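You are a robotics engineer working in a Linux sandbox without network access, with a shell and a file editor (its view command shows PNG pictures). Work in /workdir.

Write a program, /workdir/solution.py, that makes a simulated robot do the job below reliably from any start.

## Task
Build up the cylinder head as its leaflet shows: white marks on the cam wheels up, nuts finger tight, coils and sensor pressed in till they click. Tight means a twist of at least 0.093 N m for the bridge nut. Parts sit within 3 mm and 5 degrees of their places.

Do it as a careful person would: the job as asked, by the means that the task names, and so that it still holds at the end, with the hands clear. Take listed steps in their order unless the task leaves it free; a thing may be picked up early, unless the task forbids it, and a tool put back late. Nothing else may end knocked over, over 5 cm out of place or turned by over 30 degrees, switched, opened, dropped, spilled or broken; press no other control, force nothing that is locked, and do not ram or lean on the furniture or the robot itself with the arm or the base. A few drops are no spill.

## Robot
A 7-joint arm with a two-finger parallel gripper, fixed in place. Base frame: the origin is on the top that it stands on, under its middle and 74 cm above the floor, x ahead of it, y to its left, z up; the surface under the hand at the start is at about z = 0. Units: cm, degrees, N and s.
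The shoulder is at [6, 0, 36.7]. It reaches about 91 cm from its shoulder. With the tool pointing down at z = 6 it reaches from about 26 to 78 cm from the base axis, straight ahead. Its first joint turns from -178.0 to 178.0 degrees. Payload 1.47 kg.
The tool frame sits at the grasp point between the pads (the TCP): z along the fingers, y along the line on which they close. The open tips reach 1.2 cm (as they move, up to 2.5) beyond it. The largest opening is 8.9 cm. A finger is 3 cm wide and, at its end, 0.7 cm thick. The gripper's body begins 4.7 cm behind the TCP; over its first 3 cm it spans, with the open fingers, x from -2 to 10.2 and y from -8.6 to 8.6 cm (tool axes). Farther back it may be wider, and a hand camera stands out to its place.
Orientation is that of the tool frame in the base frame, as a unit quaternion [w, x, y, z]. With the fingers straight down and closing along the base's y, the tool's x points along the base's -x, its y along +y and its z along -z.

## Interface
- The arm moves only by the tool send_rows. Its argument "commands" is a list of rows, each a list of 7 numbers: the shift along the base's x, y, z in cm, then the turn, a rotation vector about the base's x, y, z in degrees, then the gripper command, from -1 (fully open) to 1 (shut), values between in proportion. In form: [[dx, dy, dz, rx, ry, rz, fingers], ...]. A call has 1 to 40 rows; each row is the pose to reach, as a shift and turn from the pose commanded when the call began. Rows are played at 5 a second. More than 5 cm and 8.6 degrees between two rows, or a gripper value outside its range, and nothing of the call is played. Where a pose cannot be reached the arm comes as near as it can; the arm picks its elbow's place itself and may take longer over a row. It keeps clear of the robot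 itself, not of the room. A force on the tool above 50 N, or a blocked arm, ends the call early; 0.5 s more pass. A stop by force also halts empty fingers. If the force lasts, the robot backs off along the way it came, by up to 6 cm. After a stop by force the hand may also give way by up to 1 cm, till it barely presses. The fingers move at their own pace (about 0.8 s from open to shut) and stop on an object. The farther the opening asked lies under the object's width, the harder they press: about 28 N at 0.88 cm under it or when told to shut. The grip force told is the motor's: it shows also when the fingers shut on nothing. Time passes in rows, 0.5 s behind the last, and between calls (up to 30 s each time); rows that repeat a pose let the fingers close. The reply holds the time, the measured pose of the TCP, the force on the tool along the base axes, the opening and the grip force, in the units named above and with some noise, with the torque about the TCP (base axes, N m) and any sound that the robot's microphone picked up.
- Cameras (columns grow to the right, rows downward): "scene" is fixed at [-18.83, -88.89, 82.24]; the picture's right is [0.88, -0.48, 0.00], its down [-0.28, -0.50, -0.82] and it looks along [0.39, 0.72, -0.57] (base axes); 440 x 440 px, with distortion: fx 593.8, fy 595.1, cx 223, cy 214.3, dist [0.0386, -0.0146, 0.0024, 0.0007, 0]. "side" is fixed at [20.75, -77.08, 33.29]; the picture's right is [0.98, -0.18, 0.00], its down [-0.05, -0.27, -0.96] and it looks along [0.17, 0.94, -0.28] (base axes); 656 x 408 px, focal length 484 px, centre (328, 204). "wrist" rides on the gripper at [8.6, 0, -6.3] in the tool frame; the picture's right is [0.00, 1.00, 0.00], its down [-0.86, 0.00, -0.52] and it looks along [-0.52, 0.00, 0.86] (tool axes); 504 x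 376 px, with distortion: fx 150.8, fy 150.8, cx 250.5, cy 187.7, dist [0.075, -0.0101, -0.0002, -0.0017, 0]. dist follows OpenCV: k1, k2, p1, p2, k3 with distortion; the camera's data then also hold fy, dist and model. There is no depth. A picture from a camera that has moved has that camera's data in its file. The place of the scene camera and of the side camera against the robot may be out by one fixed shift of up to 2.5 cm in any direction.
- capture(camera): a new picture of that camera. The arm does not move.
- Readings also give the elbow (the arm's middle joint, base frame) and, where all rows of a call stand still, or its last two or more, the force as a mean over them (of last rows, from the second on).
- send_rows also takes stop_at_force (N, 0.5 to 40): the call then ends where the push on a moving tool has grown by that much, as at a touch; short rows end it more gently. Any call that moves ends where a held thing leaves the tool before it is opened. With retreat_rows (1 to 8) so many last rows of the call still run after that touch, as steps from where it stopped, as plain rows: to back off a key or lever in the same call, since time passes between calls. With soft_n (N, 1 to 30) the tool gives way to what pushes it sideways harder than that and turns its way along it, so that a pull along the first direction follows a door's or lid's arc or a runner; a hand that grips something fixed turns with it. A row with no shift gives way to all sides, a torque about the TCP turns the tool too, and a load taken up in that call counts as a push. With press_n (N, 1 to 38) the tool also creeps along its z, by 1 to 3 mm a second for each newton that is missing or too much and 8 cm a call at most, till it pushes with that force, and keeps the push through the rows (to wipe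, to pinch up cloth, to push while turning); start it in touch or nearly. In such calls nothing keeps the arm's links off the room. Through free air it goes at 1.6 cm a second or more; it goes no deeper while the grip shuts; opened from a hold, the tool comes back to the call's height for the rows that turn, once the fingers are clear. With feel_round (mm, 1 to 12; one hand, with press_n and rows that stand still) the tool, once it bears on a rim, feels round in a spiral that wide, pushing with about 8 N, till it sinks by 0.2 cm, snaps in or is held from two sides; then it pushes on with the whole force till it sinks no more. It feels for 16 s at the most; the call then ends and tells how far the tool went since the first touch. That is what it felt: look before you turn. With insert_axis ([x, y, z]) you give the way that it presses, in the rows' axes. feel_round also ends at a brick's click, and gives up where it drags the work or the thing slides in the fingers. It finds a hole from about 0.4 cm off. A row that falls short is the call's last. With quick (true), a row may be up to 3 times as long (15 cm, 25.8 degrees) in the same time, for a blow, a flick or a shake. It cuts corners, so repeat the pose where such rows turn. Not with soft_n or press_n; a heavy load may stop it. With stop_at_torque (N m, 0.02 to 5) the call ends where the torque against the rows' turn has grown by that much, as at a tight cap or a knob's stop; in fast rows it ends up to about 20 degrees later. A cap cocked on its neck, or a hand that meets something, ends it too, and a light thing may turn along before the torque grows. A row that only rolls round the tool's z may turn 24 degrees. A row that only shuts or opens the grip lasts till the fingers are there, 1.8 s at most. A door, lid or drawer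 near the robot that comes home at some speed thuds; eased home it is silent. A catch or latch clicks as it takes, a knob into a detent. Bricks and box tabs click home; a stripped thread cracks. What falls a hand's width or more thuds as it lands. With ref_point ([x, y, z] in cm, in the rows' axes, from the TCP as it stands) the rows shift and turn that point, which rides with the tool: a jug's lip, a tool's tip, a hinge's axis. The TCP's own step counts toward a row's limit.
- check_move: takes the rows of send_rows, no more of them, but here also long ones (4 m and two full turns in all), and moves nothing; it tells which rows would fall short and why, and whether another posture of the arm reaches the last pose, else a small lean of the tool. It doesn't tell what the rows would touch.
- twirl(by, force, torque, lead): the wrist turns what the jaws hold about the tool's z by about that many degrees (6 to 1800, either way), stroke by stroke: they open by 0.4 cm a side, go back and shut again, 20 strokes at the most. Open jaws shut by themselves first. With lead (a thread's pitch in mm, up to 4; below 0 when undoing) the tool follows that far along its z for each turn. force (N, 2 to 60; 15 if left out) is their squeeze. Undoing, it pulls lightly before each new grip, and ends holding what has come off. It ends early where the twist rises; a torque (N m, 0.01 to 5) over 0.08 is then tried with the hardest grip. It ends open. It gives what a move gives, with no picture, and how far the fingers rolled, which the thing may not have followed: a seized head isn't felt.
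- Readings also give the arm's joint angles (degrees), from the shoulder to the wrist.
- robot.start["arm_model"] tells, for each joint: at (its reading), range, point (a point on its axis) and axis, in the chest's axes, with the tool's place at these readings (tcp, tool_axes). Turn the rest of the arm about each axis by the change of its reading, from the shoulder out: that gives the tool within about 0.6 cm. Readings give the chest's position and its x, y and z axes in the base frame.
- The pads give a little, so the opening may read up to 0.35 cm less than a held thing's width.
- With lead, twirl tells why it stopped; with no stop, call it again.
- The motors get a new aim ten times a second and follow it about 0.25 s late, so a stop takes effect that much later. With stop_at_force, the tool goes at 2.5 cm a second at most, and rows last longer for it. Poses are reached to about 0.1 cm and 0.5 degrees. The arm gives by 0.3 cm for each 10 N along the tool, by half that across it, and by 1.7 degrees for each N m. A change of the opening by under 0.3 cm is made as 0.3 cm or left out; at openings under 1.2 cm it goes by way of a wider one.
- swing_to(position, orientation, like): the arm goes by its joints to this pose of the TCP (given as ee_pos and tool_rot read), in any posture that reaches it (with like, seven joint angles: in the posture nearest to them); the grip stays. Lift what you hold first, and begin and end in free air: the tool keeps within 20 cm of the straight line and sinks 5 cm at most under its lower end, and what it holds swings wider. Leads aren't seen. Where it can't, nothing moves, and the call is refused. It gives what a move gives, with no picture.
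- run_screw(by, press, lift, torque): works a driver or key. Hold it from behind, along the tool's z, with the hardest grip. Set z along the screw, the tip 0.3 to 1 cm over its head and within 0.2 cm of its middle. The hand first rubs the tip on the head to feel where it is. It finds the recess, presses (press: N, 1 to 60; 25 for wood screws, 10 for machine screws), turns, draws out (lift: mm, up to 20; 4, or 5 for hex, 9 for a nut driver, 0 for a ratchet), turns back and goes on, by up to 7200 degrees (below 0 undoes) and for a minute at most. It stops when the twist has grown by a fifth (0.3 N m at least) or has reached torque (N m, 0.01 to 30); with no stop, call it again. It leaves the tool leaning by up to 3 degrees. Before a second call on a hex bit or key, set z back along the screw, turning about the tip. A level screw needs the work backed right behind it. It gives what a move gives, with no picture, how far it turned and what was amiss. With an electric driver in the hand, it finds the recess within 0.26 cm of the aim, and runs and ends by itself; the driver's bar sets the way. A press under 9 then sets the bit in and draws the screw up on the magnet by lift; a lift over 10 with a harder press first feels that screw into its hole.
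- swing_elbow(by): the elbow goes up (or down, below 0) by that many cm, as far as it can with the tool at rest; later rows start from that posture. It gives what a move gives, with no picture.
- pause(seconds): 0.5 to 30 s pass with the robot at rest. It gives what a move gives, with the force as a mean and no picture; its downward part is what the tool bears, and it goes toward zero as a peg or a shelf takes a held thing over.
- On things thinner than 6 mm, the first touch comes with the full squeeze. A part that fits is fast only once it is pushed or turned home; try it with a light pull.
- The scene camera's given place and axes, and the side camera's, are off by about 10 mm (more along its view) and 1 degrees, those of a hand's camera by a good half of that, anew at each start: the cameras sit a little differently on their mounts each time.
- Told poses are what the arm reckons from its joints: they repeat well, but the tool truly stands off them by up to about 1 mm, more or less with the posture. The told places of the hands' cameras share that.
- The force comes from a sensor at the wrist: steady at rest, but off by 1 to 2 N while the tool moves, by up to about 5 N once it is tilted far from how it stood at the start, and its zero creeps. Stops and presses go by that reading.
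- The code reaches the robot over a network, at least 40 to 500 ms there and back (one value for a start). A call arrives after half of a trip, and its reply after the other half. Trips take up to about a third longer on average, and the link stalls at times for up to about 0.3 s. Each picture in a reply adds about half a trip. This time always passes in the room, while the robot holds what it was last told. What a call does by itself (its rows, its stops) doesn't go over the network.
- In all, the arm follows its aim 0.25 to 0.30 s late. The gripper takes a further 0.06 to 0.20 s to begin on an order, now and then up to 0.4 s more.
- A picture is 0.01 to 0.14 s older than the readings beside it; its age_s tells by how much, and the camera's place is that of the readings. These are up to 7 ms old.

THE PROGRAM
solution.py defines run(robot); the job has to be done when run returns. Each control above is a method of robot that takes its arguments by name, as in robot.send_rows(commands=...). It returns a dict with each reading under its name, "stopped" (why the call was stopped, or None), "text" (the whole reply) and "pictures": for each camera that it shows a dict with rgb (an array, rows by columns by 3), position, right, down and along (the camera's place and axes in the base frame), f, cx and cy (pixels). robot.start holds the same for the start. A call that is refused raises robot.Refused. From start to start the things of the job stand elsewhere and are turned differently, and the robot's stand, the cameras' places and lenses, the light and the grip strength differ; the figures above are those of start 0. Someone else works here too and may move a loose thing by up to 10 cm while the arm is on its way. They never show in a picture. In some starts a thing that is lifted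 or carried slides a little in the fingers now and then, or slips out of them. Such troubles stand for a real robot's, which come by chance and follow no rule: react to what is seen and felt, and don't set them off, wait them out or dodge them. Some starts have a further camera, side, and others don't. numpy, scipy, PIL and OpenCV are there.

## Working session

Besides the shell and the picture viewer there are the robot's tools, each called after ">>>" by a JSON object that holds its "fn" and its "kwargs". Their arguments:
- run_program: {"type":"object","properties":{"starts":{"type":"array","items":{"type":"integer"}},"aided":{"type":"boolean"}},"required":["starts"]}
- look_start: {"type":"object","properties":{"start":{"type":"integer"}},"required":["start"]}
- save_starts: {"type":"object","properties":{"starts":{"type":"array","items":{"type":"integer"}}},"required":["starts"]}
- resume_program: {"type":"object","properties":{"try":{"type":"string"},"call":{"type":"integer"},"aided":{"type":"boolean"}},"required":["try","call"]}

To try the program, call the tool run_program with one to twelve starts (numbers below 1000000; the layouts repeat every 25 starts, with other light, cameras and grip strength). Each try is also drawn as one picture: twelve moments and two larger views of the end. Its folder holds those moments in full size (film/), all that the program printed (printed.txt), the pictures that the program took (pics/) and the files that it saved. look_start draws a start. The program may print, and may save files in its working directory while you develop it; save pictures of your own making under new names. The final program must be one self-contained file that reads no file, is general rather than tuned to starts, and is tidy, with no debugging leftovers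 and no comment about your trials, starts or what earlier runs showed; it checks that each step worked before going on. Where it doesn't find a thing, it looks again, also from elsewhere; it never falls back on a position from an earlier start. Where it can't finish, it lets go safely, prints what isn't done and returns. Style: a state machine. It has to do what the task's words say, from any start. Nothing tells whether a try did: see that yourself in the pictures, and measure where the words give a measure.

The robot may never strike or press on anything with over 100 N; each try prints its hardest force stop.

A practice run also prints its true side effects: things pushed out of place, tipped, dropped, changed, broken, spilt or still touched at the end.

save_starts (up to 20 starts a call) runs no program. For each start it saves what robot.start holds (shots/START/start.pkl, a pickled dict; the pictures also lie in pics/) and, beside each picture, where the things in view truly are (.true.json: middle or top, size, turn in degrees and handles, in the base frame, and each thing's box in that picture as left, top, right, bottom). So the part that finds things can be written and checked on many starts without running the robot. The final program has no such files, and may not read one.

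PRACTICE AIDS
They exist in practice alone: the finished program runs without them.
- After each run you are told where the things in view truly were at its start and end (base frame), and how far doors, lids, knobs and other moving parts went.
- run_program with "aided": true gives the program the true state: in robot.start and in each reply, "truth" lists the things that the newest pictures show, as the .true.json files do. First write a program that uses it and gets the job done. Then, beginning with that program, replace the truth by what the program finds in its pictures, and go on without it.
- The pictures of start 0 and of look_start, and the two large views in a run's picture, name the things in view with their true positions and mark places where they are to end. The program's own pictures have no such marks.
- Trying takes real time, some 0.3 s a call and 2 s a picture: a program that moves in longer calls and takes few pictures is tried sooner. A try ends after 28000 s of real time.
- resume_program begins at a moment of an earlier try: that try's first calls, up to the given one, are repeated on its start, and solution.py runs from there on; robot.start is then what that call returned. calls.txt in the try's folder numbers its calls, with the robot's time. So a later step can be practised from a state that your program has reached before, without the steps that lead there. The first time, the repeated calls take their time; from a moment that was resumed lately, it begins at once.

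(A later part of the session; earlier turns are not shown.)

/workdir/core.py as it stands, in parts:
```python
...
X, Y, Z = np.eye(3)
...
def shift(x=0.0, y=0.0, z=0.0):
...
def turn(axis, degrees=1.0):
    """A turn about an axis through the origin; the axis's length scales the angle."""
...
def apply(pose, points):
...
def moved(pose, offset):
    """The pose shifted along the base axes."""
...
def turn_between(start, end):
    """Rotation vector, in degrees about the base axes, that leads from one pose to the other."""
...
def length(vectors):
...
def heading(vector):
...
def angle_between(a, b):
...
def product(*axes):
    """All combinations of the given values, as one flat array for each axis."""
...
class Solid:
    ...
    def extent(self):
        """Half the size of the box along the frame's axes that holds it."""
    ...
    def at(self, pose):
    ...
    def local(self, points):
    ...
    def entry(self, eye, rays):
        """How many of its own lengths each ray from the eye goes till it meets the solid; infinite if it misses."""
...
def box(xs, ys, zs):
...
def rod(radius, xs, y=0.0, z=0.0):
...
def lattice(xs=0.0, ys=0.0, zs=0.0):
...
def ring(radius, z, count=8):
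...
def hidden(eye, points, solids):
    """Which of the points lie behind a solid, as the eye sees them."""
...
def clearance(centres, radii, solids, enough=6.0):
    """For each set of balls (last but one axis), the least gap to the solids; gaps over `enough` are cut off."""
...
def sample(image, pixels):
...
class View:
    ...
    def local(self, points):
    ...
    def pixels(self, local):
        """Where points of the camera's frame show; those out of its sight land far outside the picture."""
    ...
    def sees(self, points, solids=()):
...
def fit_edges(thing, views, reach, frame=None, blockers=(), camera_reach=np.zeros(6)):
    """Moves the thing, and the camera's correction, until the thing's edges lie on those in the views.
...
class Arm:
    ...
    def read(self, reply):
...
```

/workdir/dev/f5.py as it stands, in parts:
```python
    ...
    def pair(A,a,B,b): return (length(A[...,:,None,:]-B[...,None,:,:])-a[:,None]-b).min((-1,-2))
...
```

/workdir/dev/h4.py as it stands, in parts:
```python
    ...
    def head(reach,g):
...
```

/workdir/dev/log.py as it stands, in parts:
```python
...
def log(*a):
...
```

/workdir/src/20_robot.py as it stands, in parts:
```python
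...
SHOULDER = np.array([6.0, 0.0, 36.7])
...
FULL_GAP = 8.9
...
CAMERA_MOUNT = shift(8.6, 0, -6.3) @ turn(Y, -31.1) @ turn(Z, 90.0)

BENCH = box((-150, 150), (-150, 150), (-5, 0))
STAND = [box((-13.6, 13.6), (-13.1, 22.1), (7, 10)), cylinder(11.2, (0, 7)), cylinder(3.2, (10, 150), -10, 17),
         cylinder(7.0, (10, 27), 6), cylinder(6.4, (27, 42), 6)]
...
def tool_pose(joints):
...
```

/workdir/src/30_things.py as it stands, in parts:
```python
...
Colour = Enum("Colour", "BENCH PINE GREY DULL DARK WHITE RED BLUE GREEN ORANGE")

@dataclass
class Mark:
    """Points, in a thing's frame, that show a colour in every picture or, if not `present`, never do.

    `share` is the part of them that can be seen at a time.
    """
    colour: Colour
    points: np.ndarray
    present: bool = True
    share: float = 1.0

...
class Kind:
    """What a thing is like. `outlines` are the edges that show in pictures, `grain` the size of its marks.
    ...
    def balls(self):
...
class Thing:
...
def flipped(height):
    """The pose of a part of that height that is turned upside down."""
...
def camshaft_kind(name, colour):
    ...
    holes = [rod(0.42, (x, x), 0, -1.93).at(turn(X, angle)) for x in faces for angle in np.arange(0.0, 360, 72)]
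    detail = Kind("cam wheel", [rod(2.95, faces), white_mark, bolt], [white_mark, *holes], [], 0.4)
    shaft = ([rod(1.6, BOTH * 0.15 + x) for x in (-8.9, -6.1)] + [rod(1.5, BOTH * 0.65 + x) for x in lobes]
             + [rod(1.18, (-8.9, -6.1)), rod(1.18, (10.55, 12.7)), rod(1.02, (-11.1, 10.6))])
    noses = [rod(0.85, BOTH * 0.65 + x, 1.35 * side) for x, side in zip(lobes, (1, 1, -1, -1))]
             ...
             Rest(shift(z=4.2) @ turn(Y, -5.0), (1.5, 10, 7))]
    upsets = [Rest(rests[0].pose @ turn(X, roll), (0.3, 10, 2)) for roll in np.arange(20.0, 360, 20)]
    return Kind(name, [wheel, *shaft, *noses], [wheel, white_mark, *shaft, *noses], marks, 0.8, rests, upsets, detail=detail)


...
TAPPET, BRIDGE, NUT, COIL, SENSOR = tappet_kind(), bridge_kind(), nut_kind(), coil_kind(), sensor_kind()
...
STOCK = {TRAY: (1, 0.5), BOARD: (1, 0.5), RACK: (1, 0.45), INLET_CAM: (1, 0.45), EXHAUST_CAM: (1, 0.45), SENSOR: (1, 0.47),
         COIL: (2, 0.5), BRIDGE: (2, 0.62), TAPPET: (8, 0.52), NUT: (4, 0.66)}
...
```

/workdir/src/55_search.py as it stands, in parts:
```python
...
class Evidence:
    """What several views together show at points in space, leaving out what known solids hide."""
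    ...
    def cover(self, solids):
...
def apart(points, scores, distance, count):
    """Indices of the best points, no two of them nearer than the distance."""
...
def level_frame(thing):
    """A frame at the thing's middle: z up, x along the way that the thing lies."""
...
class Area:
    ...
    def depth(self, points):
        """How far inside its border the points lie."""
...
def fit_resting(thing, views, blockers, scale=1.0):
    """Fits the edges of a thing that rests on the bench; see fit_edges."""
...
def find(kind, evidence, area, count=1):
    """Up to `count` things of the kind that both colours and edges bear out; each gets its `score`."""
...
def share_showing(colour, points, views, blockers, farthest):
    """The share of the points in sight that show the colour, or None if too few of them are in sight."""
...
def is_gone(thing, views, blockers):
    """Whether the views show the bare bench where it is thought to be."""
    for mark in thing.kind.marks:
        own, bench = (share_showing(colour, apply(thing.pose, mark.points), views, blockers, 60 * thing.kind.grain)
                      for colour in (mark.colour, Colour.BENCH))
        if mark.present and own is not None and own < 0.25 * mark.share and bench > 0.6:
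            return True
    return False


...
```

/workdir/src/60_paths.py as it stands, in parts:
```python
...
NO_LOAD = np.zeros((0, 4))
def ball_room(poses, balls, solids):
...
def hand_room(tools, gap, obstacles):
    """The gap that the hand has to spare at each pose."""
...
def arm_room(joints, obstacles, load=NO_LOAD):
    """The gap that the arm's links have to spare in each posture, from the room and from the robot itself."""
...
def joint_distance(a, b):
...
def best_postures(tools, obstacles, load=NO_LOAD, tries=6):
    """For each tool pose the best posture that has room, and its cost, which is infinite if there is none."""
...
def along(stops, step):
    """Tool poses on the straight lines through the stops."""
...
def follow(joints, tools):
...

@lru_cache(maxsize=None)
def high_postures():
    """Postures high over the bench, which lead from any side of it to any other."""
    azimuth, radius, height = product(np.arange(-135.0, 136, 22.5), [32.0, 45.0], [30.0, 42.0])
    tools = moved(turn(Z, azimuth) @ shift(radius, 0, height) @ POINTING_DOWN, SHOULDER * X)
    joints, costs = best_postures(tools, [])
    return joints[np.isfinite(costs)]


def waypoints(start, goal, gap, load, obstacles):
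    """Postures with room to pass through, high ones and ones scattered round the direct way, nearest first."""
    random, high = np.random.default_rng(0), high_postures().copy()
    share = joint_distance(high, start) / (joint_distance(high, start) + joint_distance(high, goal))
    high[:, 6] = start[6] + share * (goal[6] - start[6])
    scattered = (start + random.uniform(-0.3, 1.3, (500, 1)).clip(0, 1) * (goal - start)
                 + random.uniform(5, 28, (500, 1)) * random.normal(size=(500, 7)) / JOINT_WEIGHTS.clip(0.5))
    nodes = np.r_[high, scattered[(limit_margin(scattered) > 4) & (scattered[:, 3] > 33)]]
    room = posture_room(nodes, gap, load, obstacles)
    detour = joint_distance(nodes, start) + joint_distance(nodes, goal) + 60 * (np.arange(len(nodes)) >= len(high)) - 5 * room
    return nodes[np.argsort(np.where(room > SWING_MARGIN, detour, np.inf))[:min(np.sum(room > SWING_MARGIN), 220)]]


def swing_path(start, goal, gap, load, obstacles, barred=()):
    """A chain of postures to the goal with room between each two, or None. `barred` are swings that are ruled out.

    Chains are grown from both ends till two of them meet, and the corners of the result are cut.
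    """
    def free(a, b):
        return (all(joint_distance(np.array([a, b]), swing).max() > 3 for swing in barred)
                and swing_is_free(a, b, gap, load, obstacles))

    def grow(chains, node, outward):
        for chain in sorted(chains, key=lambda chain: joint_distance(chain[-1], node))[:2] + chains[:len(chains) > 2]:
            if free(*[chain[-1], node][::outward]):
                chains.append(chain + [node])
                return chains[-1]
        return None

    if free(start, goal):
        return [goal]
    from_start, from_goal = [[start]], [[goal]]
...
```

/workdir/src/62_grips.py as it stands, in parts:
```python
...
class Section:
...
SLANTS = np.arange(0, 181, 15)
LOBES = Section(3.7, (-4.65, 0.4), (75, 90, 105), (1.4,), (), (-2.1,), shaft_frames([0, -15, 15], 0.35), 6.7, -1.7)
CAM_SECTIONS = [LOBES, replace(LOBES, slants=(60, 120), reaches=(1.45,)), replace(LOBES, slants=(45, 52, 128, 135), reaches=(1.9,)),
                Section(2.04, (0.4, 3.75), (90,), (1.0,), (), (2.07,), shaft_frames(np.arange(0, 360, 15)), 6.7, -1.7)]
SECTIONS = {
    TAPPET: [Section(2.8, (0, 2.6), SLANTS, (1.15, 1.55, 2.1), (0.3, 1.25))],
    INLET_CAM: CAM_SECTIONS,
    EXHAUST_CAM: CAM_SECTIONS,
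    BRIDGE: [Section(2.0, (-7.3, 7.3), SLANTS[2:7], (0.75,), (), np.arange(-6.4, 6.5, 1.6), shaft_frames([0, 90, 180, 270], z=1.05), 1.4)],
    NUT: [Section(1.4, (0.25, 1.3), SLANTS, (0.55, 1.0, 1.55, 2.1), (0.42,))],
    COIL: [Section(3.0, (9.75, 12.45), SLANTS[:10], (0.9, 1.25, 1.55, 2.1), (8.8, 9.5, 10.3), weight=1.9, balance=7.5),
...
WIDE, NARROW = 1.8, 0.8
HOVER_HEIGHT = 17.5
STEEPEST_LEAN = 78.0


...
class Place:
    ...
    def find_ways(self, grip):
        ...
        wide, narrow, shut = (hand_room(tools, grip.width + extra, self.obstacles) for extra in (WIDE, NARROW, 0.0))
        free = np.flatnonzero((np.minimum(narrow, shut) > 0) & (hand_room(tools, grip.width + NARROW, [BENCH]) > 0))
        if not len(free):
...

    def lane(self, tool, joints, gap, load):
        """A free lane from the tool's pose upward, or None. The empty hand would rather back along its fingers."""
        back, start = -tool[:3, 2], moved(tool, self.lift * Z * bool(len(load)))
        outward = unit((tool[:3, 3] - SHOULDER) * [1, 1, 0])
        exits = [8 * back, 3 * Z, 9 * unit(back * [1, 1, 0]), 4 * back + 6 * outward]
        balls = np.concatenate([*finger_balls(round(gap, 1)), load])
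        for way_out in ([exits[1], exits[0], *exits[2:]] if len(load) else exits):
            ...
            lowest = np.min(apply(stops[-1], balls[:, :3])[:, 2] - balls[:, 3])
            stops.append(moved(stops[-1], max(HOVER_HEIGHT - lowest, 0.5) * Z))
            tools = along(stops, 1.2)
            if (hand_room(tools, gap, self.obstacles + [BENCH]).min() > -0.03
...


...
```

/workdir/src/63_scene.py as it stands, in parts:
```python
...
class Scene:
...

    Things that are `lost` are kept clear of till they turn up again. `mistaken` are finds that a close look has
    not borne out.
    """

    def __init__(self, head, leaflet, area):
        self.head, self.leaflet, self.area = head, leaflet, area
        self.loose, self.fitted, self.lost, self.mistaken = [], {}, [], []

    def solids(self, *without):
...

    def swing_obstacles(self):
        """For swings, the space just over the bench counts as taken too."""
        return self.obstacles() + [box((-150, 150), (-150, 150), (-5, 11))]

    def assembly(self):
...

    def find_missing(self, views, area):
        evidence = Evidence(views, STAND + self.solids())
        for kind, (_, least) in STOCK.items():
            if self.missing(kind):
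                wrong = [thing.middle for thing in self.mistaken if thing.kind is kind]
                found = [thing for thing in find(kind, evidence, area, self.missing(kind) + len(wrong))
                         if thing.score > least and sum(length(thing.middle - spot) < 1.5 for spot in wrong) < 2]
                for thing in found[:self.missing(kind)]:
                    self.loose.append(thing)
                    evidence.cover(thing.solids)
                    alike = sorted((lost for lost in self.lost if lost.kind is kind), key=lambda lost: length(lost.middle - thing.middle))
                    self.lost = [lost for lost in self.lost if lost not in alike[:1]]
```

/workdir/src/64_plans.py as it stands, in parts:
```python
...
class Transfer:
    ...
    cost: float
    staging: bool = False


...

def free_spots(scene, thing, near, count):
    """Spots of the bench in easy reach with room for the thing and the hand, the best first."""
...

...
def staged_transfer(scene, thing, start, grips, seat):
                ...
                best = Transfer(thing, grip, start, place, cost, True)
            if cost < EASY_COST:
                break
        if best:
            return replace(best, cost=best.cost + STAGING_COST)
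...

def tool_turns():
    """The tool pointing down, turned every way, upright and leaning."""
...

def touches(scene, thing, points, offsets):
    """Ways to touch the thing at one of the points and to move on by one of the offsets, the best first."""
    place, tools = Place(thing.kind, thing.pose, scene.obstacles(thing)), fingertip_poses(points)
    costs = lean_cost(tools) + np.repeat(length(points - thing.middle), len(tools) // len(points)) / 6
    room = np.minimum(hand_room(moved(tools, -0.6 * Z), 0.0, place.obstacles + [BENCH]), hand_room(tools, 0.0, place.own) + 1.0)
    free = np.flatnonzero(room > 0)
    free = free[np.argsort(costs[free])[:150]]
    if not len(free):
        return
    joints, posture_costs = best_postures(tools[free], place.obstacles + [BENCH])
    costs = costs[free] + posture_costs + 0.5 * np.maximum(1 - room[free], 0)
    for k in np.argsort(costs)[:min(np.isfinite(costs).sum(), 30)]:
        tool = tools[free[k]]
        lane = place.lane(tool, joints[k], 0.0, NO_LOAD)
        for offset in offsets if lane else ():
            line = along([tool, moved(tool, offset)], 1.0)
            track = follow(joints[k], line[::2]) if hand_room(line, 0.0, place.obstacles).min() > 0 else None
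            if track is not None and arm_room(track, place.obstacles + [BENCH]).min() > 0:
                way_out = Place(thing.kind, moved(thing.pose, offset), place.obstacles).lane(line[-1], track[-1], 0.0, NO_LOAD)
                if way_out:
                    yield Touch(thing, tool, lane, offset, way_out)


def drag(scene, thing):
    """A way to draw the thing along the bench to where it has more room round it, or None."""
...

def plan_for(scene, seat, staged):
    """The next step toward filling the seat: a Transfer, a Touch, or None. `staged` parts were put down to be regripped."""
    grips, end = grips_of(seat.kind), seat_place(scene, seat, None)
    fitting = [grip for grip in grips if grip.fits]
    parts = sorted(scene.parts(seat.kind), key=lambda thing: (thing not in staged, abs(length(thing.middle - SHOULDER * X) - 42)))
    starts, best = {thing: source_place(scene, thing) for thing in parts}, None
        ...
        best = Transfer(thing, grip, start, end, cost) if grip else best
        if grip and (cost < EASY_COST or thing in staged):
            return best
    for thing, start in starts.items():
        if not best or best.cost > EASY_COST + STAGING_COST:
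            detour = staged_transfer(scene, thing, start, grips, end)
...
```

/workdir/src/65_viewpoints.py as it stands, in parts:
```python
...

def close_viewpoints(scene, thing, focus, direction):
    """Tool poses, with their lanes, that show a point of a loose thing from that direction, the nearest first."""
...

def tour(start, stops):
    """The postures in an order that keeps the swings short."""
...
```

View /workdir/v/a.png

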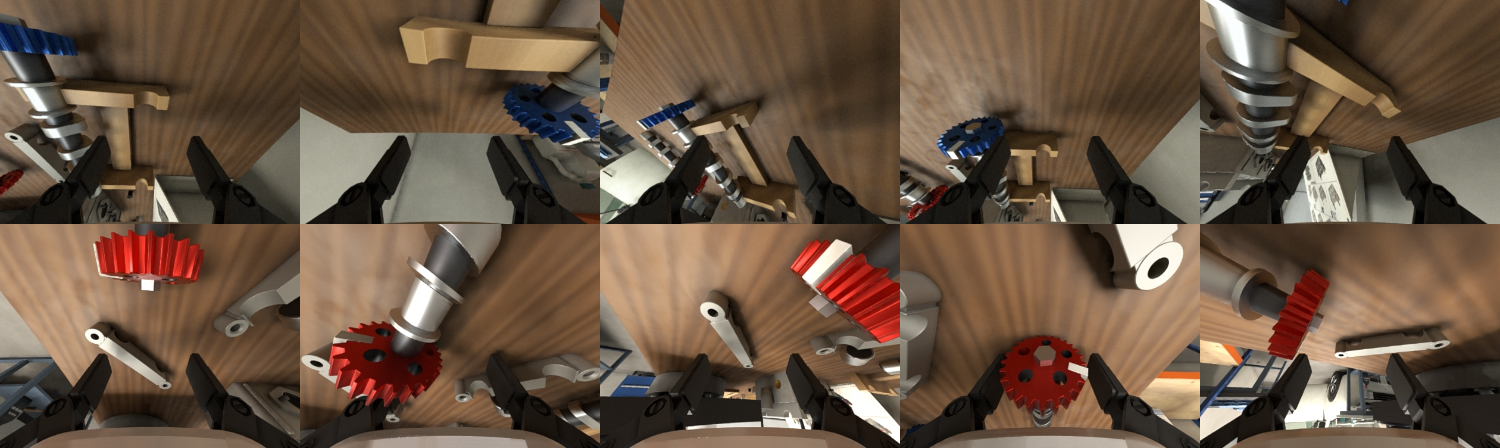

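```bash
cd /workdir && cp -r src /tmp/src_ctx7 && python3 - <<'E'
def edit(p,*pairs):
    s=open(p).read()
    for a,b in pairs:
        assert s.count(a)==1,(p,a,s.count(a))
        s=s.replace(a,b)
    open(p,'w').write(s)
edit('src/30_things.py',
('''    detail = Kind("cam wheel", [rod(2.95, faces), white_mark, bolt], [white_mark, *holes], [], 0.4)
''','''    detail = Kind("cam wheel", [rod(2.95, faces), white_mark, bolt], [white_mark, *holes],
                  [Mark(Colour.GREY, lattice([-12.15, -10.95], 0, [2.3, 2.7, 3.1]), share=0.6)], 0.4)
'''),
('''(0.3, 10, 2)) for roll in np.arange(20.0, 360, 20)]''','''(0.4, 15, 3)) for roll in np.arange(30.0, 360, 30)]'''))
edit('src/55_search.py',
('''    for mark in thing.kind.marks:
        own, bench = (share_showing(colour, apply(thing.pose, mark.points), views, blockers, 60 * thing.kind.grain)
                      for colour in (mark.colour, Colour.BENCH))
        if mark.present and own is not None and own < 0.25 * mark.share and bench > 0.6:
            return True
    return False
''','''    bare = False
    for mark in [mark for mark in thing.kind.marks if mark.present]:
        own, bench = (share_showing(colour, apply(thing.pose, mark.points), views, blockers, 60 * thing.kind.grain)
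                      for colour in (mark.colour, Colour.BENCH))
        if own is not None and own > 0.4 * mark.share:
            return False
        bare |= own is not None and own < 0.25 * mark.share and bench > 0.6
    return bare
'''))
edit('src/60_paths.py',
('''[32.0, 45.0], [30.0, 42.0])''','''[32.0, 45.0], [20.0, 30.0, 42.0])'''),
('''    detour = joint_distance(nodes, start) + joint_distance(nodes, goal) + 60 * (np.arange(len(nodes)) >= len(high)) - 5 * room
''','''    detour = joint_distance(nodes, start) + joint_distance(nodes, goal) + 60 * (np.arange(len(nodes)) >= len(high)) - 5 * room
    detour += 4 * tool_pose(nodes)[:, 2, 3] * bool(len(load))
'''),
('''high ones and ones scattered round the direct way, nearest first."""''','''high ones and ones scattered round the direct way.

    The nearest come first and, with a load, the lowest.
    """'''))
edit('src/62_grips.py',
('''shaft_frames([0, -15, 15], 0.35), 6.7, -1.7)
''','''shaft_frames([0, -15, 15], 0.35), 6.7, -1.7)
WHEEL_RIM = Section(6.3, (-12.05, -11.05), SLANTS[4:9], (0.6, 1.2), (), (-12.2,), shaft_frames([0]))
'''),
('''                Section(2.04, (0.4, 3.75), (90,)''','''                replace(LOBES, frames=shaft_frames([165, 180, 195], 0.35)),
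                replace(LOBES, width=3.0, frames=shaft_frames([70, 90, 110, 250, 270, 290])),
                Section(2.04, (0.4, 3.75), (90,)'''),
('''    TAPPET: [Section(2.8, (0, 2.6), SLANTS, (1.15, 1.55, 2.1), (0.3, 1.25))],''',
 '''    TAPPET: [Section(2.8, (0, 2.6), SLANTS[:7], (1.15, 1.55, 2.1), (0.3, 1.25), frames=(shift(), flipped(2.6)))],'''),
('''shaft_frames([0, 90, 180, 270], z=1.05), 1.4)],''','''BRIDGE_FACES, 1.4),
             Section(2.0, (-3.0, 3.0), (75, 90), (0.35,), (), (0.0,), BRIDGE_FACES @ shift(-0.72), 1.4)],'''),
('''    NUT: [Section(1.4, (0.25, 1.3), SLANTS, (0.55, 1.0, 1.55, 2.1), (0.42,))],''',
'''    NUT: [Section(1.4, (0.25, 1.3), SLANTS[:7], (0.55, 1.0, 1.55, 2.1), (0.42,)),
          Section(1.4, (0.25, 1.35), (30, 35), (0.62,), (-0.65,)),
          Section(1.6, (0.9, 1.35), SLANTS[:7], (0.6, 1.55, 2.1), (0.2,), frames=(flipped(1.35),))],'''),
('''SECTIONS = {
''','''BRIDGE_FACES = shaft_frames([0, 90, 180, 270], z=1.07)
SECTIONS = {
'''),
('''HOVER_HEIGHT = 17.5
''','''HOVER_HEIGHT = 17.5
CARRY_HEIGHTS = np.array([10.0, 13.0, 15.7, HOVER_HEIGHT])
'''),
('''@dataclass
class Way:''','''@dataclass
class Visit:
    """A pose of the empty hand, the arm's posture there, and the lane that leads to it."""
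    tool: np.ndarray
    joints: np.ndarray
    lane: Lane


@dataclass
class Way:'''),
('''        free = np.flatnonzero((np.minimum(narrow, shut) > 0) &''','''        wide = np.minimum(wide, hand_room(tools, grip.width + WIDE, [BENCH]) + 0.3)
        free = np.flatnonzero((np.minimum(narrow, shut) > 0) &'''),
('''    def lane(self, tool, joints, gap, load):
''','''    def visits(self, tools, gap, room, most, costs=0.0):
        """Visits to up to so many of the tool poses, the easiest first; `room` is what the hand has to spare at each."""
        costs = costs + lean_cost(tools) + 0.5 * np.maximum(1 - room, 0)
        free = np.argsort(np.where(room > 0, costs, np.inf))[:min(np.sum(room > 0), 150)]
        if len(free):
            joints, posture_costs = best_postures(tools[free], self.obstacles + [BENCH])
            for k in np.argsort(costs[free] + posture_costs)[:min(np.isfinite(posture_costs).sum(), most)]:
                lane = self.lane(tools[free[k]], joints[k], gap, NO_LOAD)
                if lane:
                    yield Visit(tools[free[k]], joints[k], lane)

    def lane(self, tool, joints, gap, load):
'''),
('''        """A free lane from the tool's pose upward, or None. The empty hand would rather back along its fingers."""
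''','''        """A free lane from the tool's pose upward, or None.

        The empty hand would rather back along its fingers. A part is lifted no higher than it has to be.
        """
'''),
('''            stops.append(moved(stops[-1], max(HOVER_HEIGHT - lowest, 0.5) * Z))
''','''            tops = moved(stops[-1], np.outer(np.maximum(CARRY_HEIGHTS - lowest, 0.5), Z))
            roomy = tops[ball_room(tops, balls, self.obstacles + STAND) > 3.0] if len(load) else []
            stops.append([*roomy, tops[-1]][0])
'''))
edit('src/63_scene.py',
('''    Things that are `lost` are kept clear of till they turn up again. `mistaken` are finds that a close look has
    not borne out.
''','''    Things that are `lost` are kept clear of till they turn up again. `unsure` are finds that still need a close
    look, and `mistaken` those that it has not borne out.
'''),
('''        self.loose, self.fitted, self.lost, self.mistaken = [], {}, [], []
''','''        self.loose, self.fitted, self.lost, self.unsure, self.mistaken = [], {}, [], [], []
'''),
('''    def swing_obstacles(self):
        """For swings, the space just over the bench counts as taken too."""
        return self.obstacles() + [box((-150, 150), (-150, 150), (-5, 11))]
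''','''    def swing_obstacles(self, height):
        """For swings, the space over the bench counts as taken up to a height."""
        return self.obstacles() + [layer(height)]
'''),
('''    def find_missing(self, views, area):
        evidence = Evidence(views, STAND + self.solids())
        for kind, (_, least) in STOCK.items():
            if self.missing(kind):
                wrong = [thing.middle for thing in self.mistaken if thing.kind is kind]
                found = [thing for thing in find(kind, evidence, area, self.missing(kind) + len(wrong))
                         if thing.score > least and sum(length(thing.middle - spot) < 1.5 for spot in wrong) < 2]
                for thing in found[:self.missing(kind)]:
                    self.loose.append(thing)
                    evidence.cover(thing.solids)
                    alike = sorted((lost for lost in self.lost if lost.kind is kind), key=lambda lost: length(lost.middle - thing.middle))
                    self.lost = [lost for lost in self.lost if lost not in alike[:1]]
''','''    def find_missing(self, views, area, sought=None):
        """Adds the missing things that the views show, and returns them. For the `sought` kind a faint likeness will do."""
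        evidence, added = Evidence(views, STAND + self.solids()), []
        for kind, (_, least) in STOCK.items():
            wrong = [thing.middle for thing in self.mistaken if thing.kind is kind]
            found = find(kind, evidence, area, self.missing(kind) + len(wrong)) if self.missing(kind) else []
            found = [thing for thing in found if thing.score > (0.33 if kind is sought else least)
                     and all(length(thing.middle - spot) > 1.5 for spot in wrong)]
            for thing in found[:self.missing(kind)]:
                self.loose.append(thing)
                added.append(thing)
                evidence.cover(thing.solids)
                alike = sorted((lost for lost in self.lost if lost.kind is kind), key=lambda lost: length(lost.middle - thing.middle))
                self.lost = [lost for lost in self.lost if lost not in alike[:1]]
        return added
'''))
edit('src/20_robot.py',
('''BENCH = box((-150, 150), (-150, 150), (-5, 0))
''','''
def layer(height):
    """The bench and the space over it up to that height."""
    return box((-150, 150), (-150, 150), (-5, height))


BENCH = layer(0.0)
'''))
s=open('src/64_plans.py').read()
a=s.index('def free_spots'); b=s.index('def tool_turns')
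s=s[:a]+'''@lru_cache(maxsize=None)
def stages_of(kind):
    """The ways to put a part down, the ones that leave it most nearly upright first.

    Where the fingers would touch the bench first, it is let go just above it. A bridge can only be
    turned over by letting it tip onto its next face.
    """
    stages = []
    for rest in sorted([kind.rests[0], *kind.upsets], key=lambda rest: -round(rest.pose[2, 2], 2)):
        stages += [Stage(rest, moved(rest.pose, height * Z), height) for height in (0.0, 0.5, 1.0)]
        for roll, height in itertools.product((35.0, -35.0), (0.4, 0.8)) if kind is BRIDGE else ():
            bar = kind.solids[0].at(turn(X, roll) @ rest.pose)
            stages.append(Stage(rest, moved(turn(X, roll) @ rest.pose, (height + bar.extent[2] - bar.pose[2, 3]) * Z), height))
    return stages


def free_spots(scene, thing, count):
    """Spots of the bench in easy reach with room for the thing and the hand, the best first."""
    spots, near = scene.area.spots(2.5), (thing.middle + scene.head.middle) / 2 * [1, 1, 0]
    radius = length(spots - SHOULDER * X)
    spots, radius = spots[(radius > 27) & (radius < 64)], radius[(radius > 27) & (radius < 64)]
    solids = scene.obstacles(thing) + STAND
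    low = np.minimum(clearance(spots[:, None] + Z, 0.0, solids, 20), scene.area.depth(spots) - 3)
    high = clearance(spots[:, None] + 10 * Z, 0.0, solids, 20)
    scores = 0.5 * np.minimum(low - thing.kind.size, 6) + 0.2 * high - length(spots - near) / 25 - np.abs(radius - 44) / 10
    return spots[low > 3.5][apart(spots[low > 3.5], scores[low > 3.5], 9.0, count)]


def staging_frames(scene, thing, stage, spot):
    """Frames on the bench, turned every way, that put the stage at the spot with room round the part."""
    kind = thing.kind
    yaws = np.arange(0.0, 360, 360 if kind.is_round and abs(stage.pose[2, 2]) > 0.9 else 45)
    frames = moved(turn(Z, heading(spot - SHOULDER) + yaws) @ shift(*-apply(stage.pose, kind.middle)[:2]), spot)
    room = ball_room(frames @ stage.pose, kind.balls, scene.obstacles(thing) + STAND)
    return frames[(room > 1.0) & (scene.area.depth(apply(frames @ stage.pose, kind.balls[:, :3])).min(-1) > 3)]


def usable(kind, pose, grips):
    """The grips with which the hand keeps above the bench at that pose of the part."""
    place = Place(kind, pose, [])
    return [grip for grip in grips if len(place.choices(grip))]


def onward_cost(scene, thing, pose, seat, limit):
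    """What it costs to take a part on from a pose: to its seat, or else to a stage that leaves it more upright."""
    kind, obstacles = thing.kind, scene.obstacles(thing)
    start, grips = Place(kind, pose, obstacles), usable(kind, pose, grips_of(kind))
    cost = best_grip(start, seat, [grip for grip in grips if grip.fits], limit)[1]
    for stage in stages_of(kind):
        if np.isinf(cost) and stage.rest.pose[2, 2] > pose[2, 2] + 0.1:
            suited = usable(kind, stage.pose, grips)
            for frame in staging_frames(scene, thing, stage, apply(pose, kind.middle) * [1, 1, 0])[::2] if suited else ():
                cost = min(cost, best_grip(start, Place(kind, frame @ stage.pose, obstacles), suited, min(cost, limit))[1])
            cost += STAGING_COST
    return cost


def staged_transfer(scene, thing, start, grips, seat):
    """The best transfer, with one of the grips, to a place from which the part can be taken on to its seat (if any)."""
    kind, obstacles, spots = thing.kind, scene.obstacles(thing), free_spots(scene, thing, 4)
    grips = usable(kind, start.pose, grips) if start else grips
    for stage in stages_of(kind):
        suited = usable(kind, stage.pose, grips)
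        for spot in spots if suited else ():
            best, limit = None, np.inf
            for frame in staging_frames(scene, thing, stage, spot):
                place = Place(kind, frame @ stage.pose, obstacles)
                grip, cost = best_grip(start or place, place, suited, limit)
                if grip and seat:
                    cost = max(cost, onward_cost(scene, thing, frame @ stage.rest.pose, seat, limit))
                if cost < limit:
                    best, limit = Transfer(thing, grip, start, place, cost + STAGING_COST + 2 * stage.height, stage), cost
                if cost < EASY_COST:
                    break
            if best:
                return best
    return None


'''+s[b:]
a=s.index('def touches'); b=s.index('def drag')
s=s[:a]+'''def touches(scene, thing, points, offsets):
    """Ways to touch the thing at one of the points and to move on by one of the offsets, the best first."""
    place, tools = Place(thing.kind, thing.pose, scene.obstacles(thing)), fingertip_poses(points)
    costs = np.repeat(length(points - thing.middle), len(tools) // len(points)) / 6
    room = np.minimum(hand_room(moved(tools, -0.6 * Z), 0.0, place.obstacles + [BENCH]), hand_room(tools, 0.0, place.own) + 1.0)
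    for visit in place.visits(tools, 0.0, room, 30, costs):
        for offset in offsets:
            line = along([visit.tool, moved(visit.tool, offset)], 1.0)
            track = follow(visit.joints, line[::2]) if hand_room(line, 0.0, place.obstacles).min() > 0 else None
            if track is not None and arm_room(track, place.obstacles + [BENCH]).min() > 0:
                way_out = Place(thing.kind, moved(thing.pose, offset), place.obstacles).lane(line[-1], track[-1], 0.0, NO_LOAD)
                if way_out:
                    yield Touch(thing, visit.tool, visit.lane, offset, way_out)


def wheel_visits(scene, cam, opening):
    """Visits that put the open fingers round a fitted camshaft's wheel, best with the camera on its outer side."""
    place = Place(cam.kind, cam.pose, scene.obstacles(cam))
    tools = cam.pose @ np.array([grip.tool for grip in WHEEL_RIM.grips()])
    room = np.minimum(*(hand_room(tools, gap, place.obstacles) for gap in (opening, WHEEL_RIM.width)))
    return place.visits(tools, opening, room, 10, 1.0 * (tools[:, :3, 0] @ cam.pose[:3, 0] > 0))


'''+s[b:]
open('src/64_plans.py','w').write(s)
edit('src/64_plans.py',
('''@dataclass
class Transfer:''','''@dataclass
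class Stage:
    """A way to put a part down: it is let go at `pose`, `height` above the bench, and settles in `rest`."""
    rest: Rest
    pose: np.ndarray
    height: float


@dataclass
class Transfer:'''),
('''    staging: bool = False
''','''    stage: Stage = None
'''),
('''def plan_for(scene, seat, staged):
    """The next step toward filling the seat: a Transfer, a Touch, or None. `staged` parts were put down to be regripped."""''',
'''def plan_for(scene, seat, regripping):
    """The next step toward filling the seat: a Transfer, a Touch, or None.

    Once `regripping` has begun, any way straight to the seat is taken, however awkward.
    """'''),
('''key=lambda thing: (thing not in staged, abs(length(thing.middle - SHOULDER * X) - 42)))''','''key=lambda thing: abs(length(thing.middle - SHOULDER * X) - 42))'''),
('''        if grip and (cost < EASY_COST or thing in staged):
            return best
''','''        if cost < EASY_COST:
            return best
'''),
('''        if not best or best.cost > EASY_COST + STAGING_COST:''','''        if not best or best.cost > EASY_COST + STAGING_COST and not regripping:'''))
s=open('src/65_viewpoints.py').read()
a=s.index('def close_viewpoints'); b=s.index('def tour')
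s=s[:a]+'''def close_viewpoints(scene, thing, focus, direction, nearest):
    """Visits that show a point of a thing from that direction, the nearest first."""
    place, turns = Place(thing.kind, thing.pose, scene.obstacles()), tool_turns()
    seen = -direction @ (turns @ CAMERA_MOUNT)[:, :3, :3]
    turns = turns[(np.abs(seen[:, 0]) < 0.8 * seen[:, 2]) & (seen[:, 1] > -0.75 * seen[:, 2]) & (seen[:, 1] < 0.3 * seen[:, 2])]
    for distance in nearest + np.array([0.0, 2, 5, 9]):
        eye = focus + distance * direction
        if len(turns) and not hidden(eye, focus[None] + 0.3 * direction, scene.obstacles(thing) + STAND)[0]:
            tools = moved(turns, eye - (turns @ CAMERA_MOUNT)[:, :3, 3])
            yield from place.visits(tools, FULL_GAP, hand_room(tools, FULL_GAP, place.obstacles + [BENCH]) - 1.0, 3)


'''+s[b:]
open('src/65_viewpoints.py','w').write(s)
E
cat > src/57_examine.py <<'E'


# ---------------------------------------------------------------------------------------------------------
# Close looks: which way up a part lies, and how a fitted one sits
# ---------------------------------------------------------------------------------------------------------

SHIM_UNEVENNESS = 0.06


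def ways_to_lie(thing, solids):
    """Guesses at how a part lies where it was seen: each way up, turned each way, on the bench or on what is there."""
    kind, bearing = thing.kind, heading(level_frame(thing)[:3, 0])
    ground = 20 - min(solid.entry(thing.middle * [1, 1, 0] + 20 * Z, -Z[None])[0] for solid in solids + [BENCH])
    leaning = ball_room(thing.pose, kind.balls, solids) < 0.5
    for height, rest in itertools.product(np.unique([0.0, round(ground, 1)]), [*kind.rests, *kind.upsets]):
        standing = kind.is_round and abs(rest.pose[2, 2]) > 0.9
        slack = np.add(rest.slack, np.array([0.5, 12 * (standing or not kind.is_round), 12]) * (leaning or height > 0))
        for yaw in np.arange(0.0, 360, 360 if standing else 30 if kind.size < 3.5 else 180):
            pose = turn(Z, bearing + yaw) @ moved(rest.pose, height * Z)
            yield Thing(kind, moved(pose, (thing.middle - apply(pose, kind.middle)) * [1, 1, 0]), replace(rest, slack=slack))


def in_each_view(thing, views, blockers):
    """For each view that shows the thing: the view, the pose that suits it alone best, and the share of edges found."""
    for view in views:
        seen = Thing(thing.kind, thing.pose)
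        edges = fit_edges(seen, [view], [0.08, 0.08, 0.08, 0, 0, 0], None, blockers)
        if edges is not None:
            yield view, seen.pose, edges


def likeness(thing, views, blockers):
    """How well the views bear out the details of a thing at its pose, from 0 to 1."""
    detail = Thing(thing.kind.detail or thing.kind, thing.pose)
    edges = np.mean([edges for _, _, edges in in_each_view(detail, views, blockers)] or [0.0])
    for mark in detail.kind.marks if thing.kind.detail else ():
        shown = share_showing(mark.colour, apply(thing.pose, mark.points), views, blockers, 60) or 0.0
        edges = (edges + min(shown / mark.share, 1)) / 2
    return edges


def unevenness(tappet, face, views, blockers):
    """How unevenly one of a tappet's ends is shaded: its flat shim hardly, its hollow much."""
    disc, found = np.r_[ring(0.9, 0, 16), ring(0.6, 0, 10), ring(0.3, 0, 5)], []
    for view, pose, _ in in_each_view(tappet, views, blockers):
        end = pose @ face
        shown = disc[view.sees(apply(end, disc), blockers)]
        if angle_between(view.eye - end[:3, 3], end[:3, 2]) < 68 and len(shown) > 0.7 * len(disc):
            shades = sample(cv2.blur(view.rgb, (3, 3)), view.pixels(view.local(apply(end, shown)))).mean(-1)
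            slope = shown + Z
            found.append(np.std(shades - slope @ np.linalg.lstsq(slope, shades, rcond=None)[0]) / (shades.mean() + 10))
    return np.median(found) if found else SHIM_UNEVENNESS


def as_it_lies(thing, views, solids):
    """The way of lying that the views bear out best, as a thing whose score is its likeness."""
    blockers, tried = STAND + solids, []
    for guess in ways_to_lie(thing, solids):
        tried.append((fit_resting(guess, views, blockers) or 0.0, guess))
    tried = sorted(tried, key=lambda pair: -pair[0])[:12]
    for _, guess in tried:
        guess.score = likeness(guess, views, blockers)
    best = max(tried, key=lambda pair: pair[0] + 2 * pair[1].score)[1]
    if best.kind is TAPPET:
        top, foot = (unevenness(best, face, views, blockers) for face in (shift(z=2.6), flipped(0.0)))
        log("  ends", top, foot)
        best.pose = best.pose @ flipped(2.6) if top > foot else best.pose
    best.rest = replace(best.rest, slack=np.minimum(best.rest.slack, (0.15, 0 if best.kind.is_round else 5, 2)))
    return best


def mark_angle(cam, view, blockers):
    """The angle about a fitted camshaft's axis by which its white mark is off the top; None if the view does not tell."""
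    frame, best, angle = cam.pose @ shift(-11.55), 0.45, None
    for guess in (0.0, -12.0, 12.0):
        wheel = Thing(cam.kind.detail, cam.pose @ turn(X, guess))
        edges = fit_edges(wheel, [view], [0.25, 0.12, 0.08, 8, 0, 0], frame, blockers) or 0.0
        if edges > best:
            best, angle = edges + 0.03, float(turn_between(frame, wheel.pose) @ frame[:3, 0])
    log("  mark", cam.kind.name[:2], angle, best, log_tilt(cam))
    return angle
E
```

```text
(no output)
```

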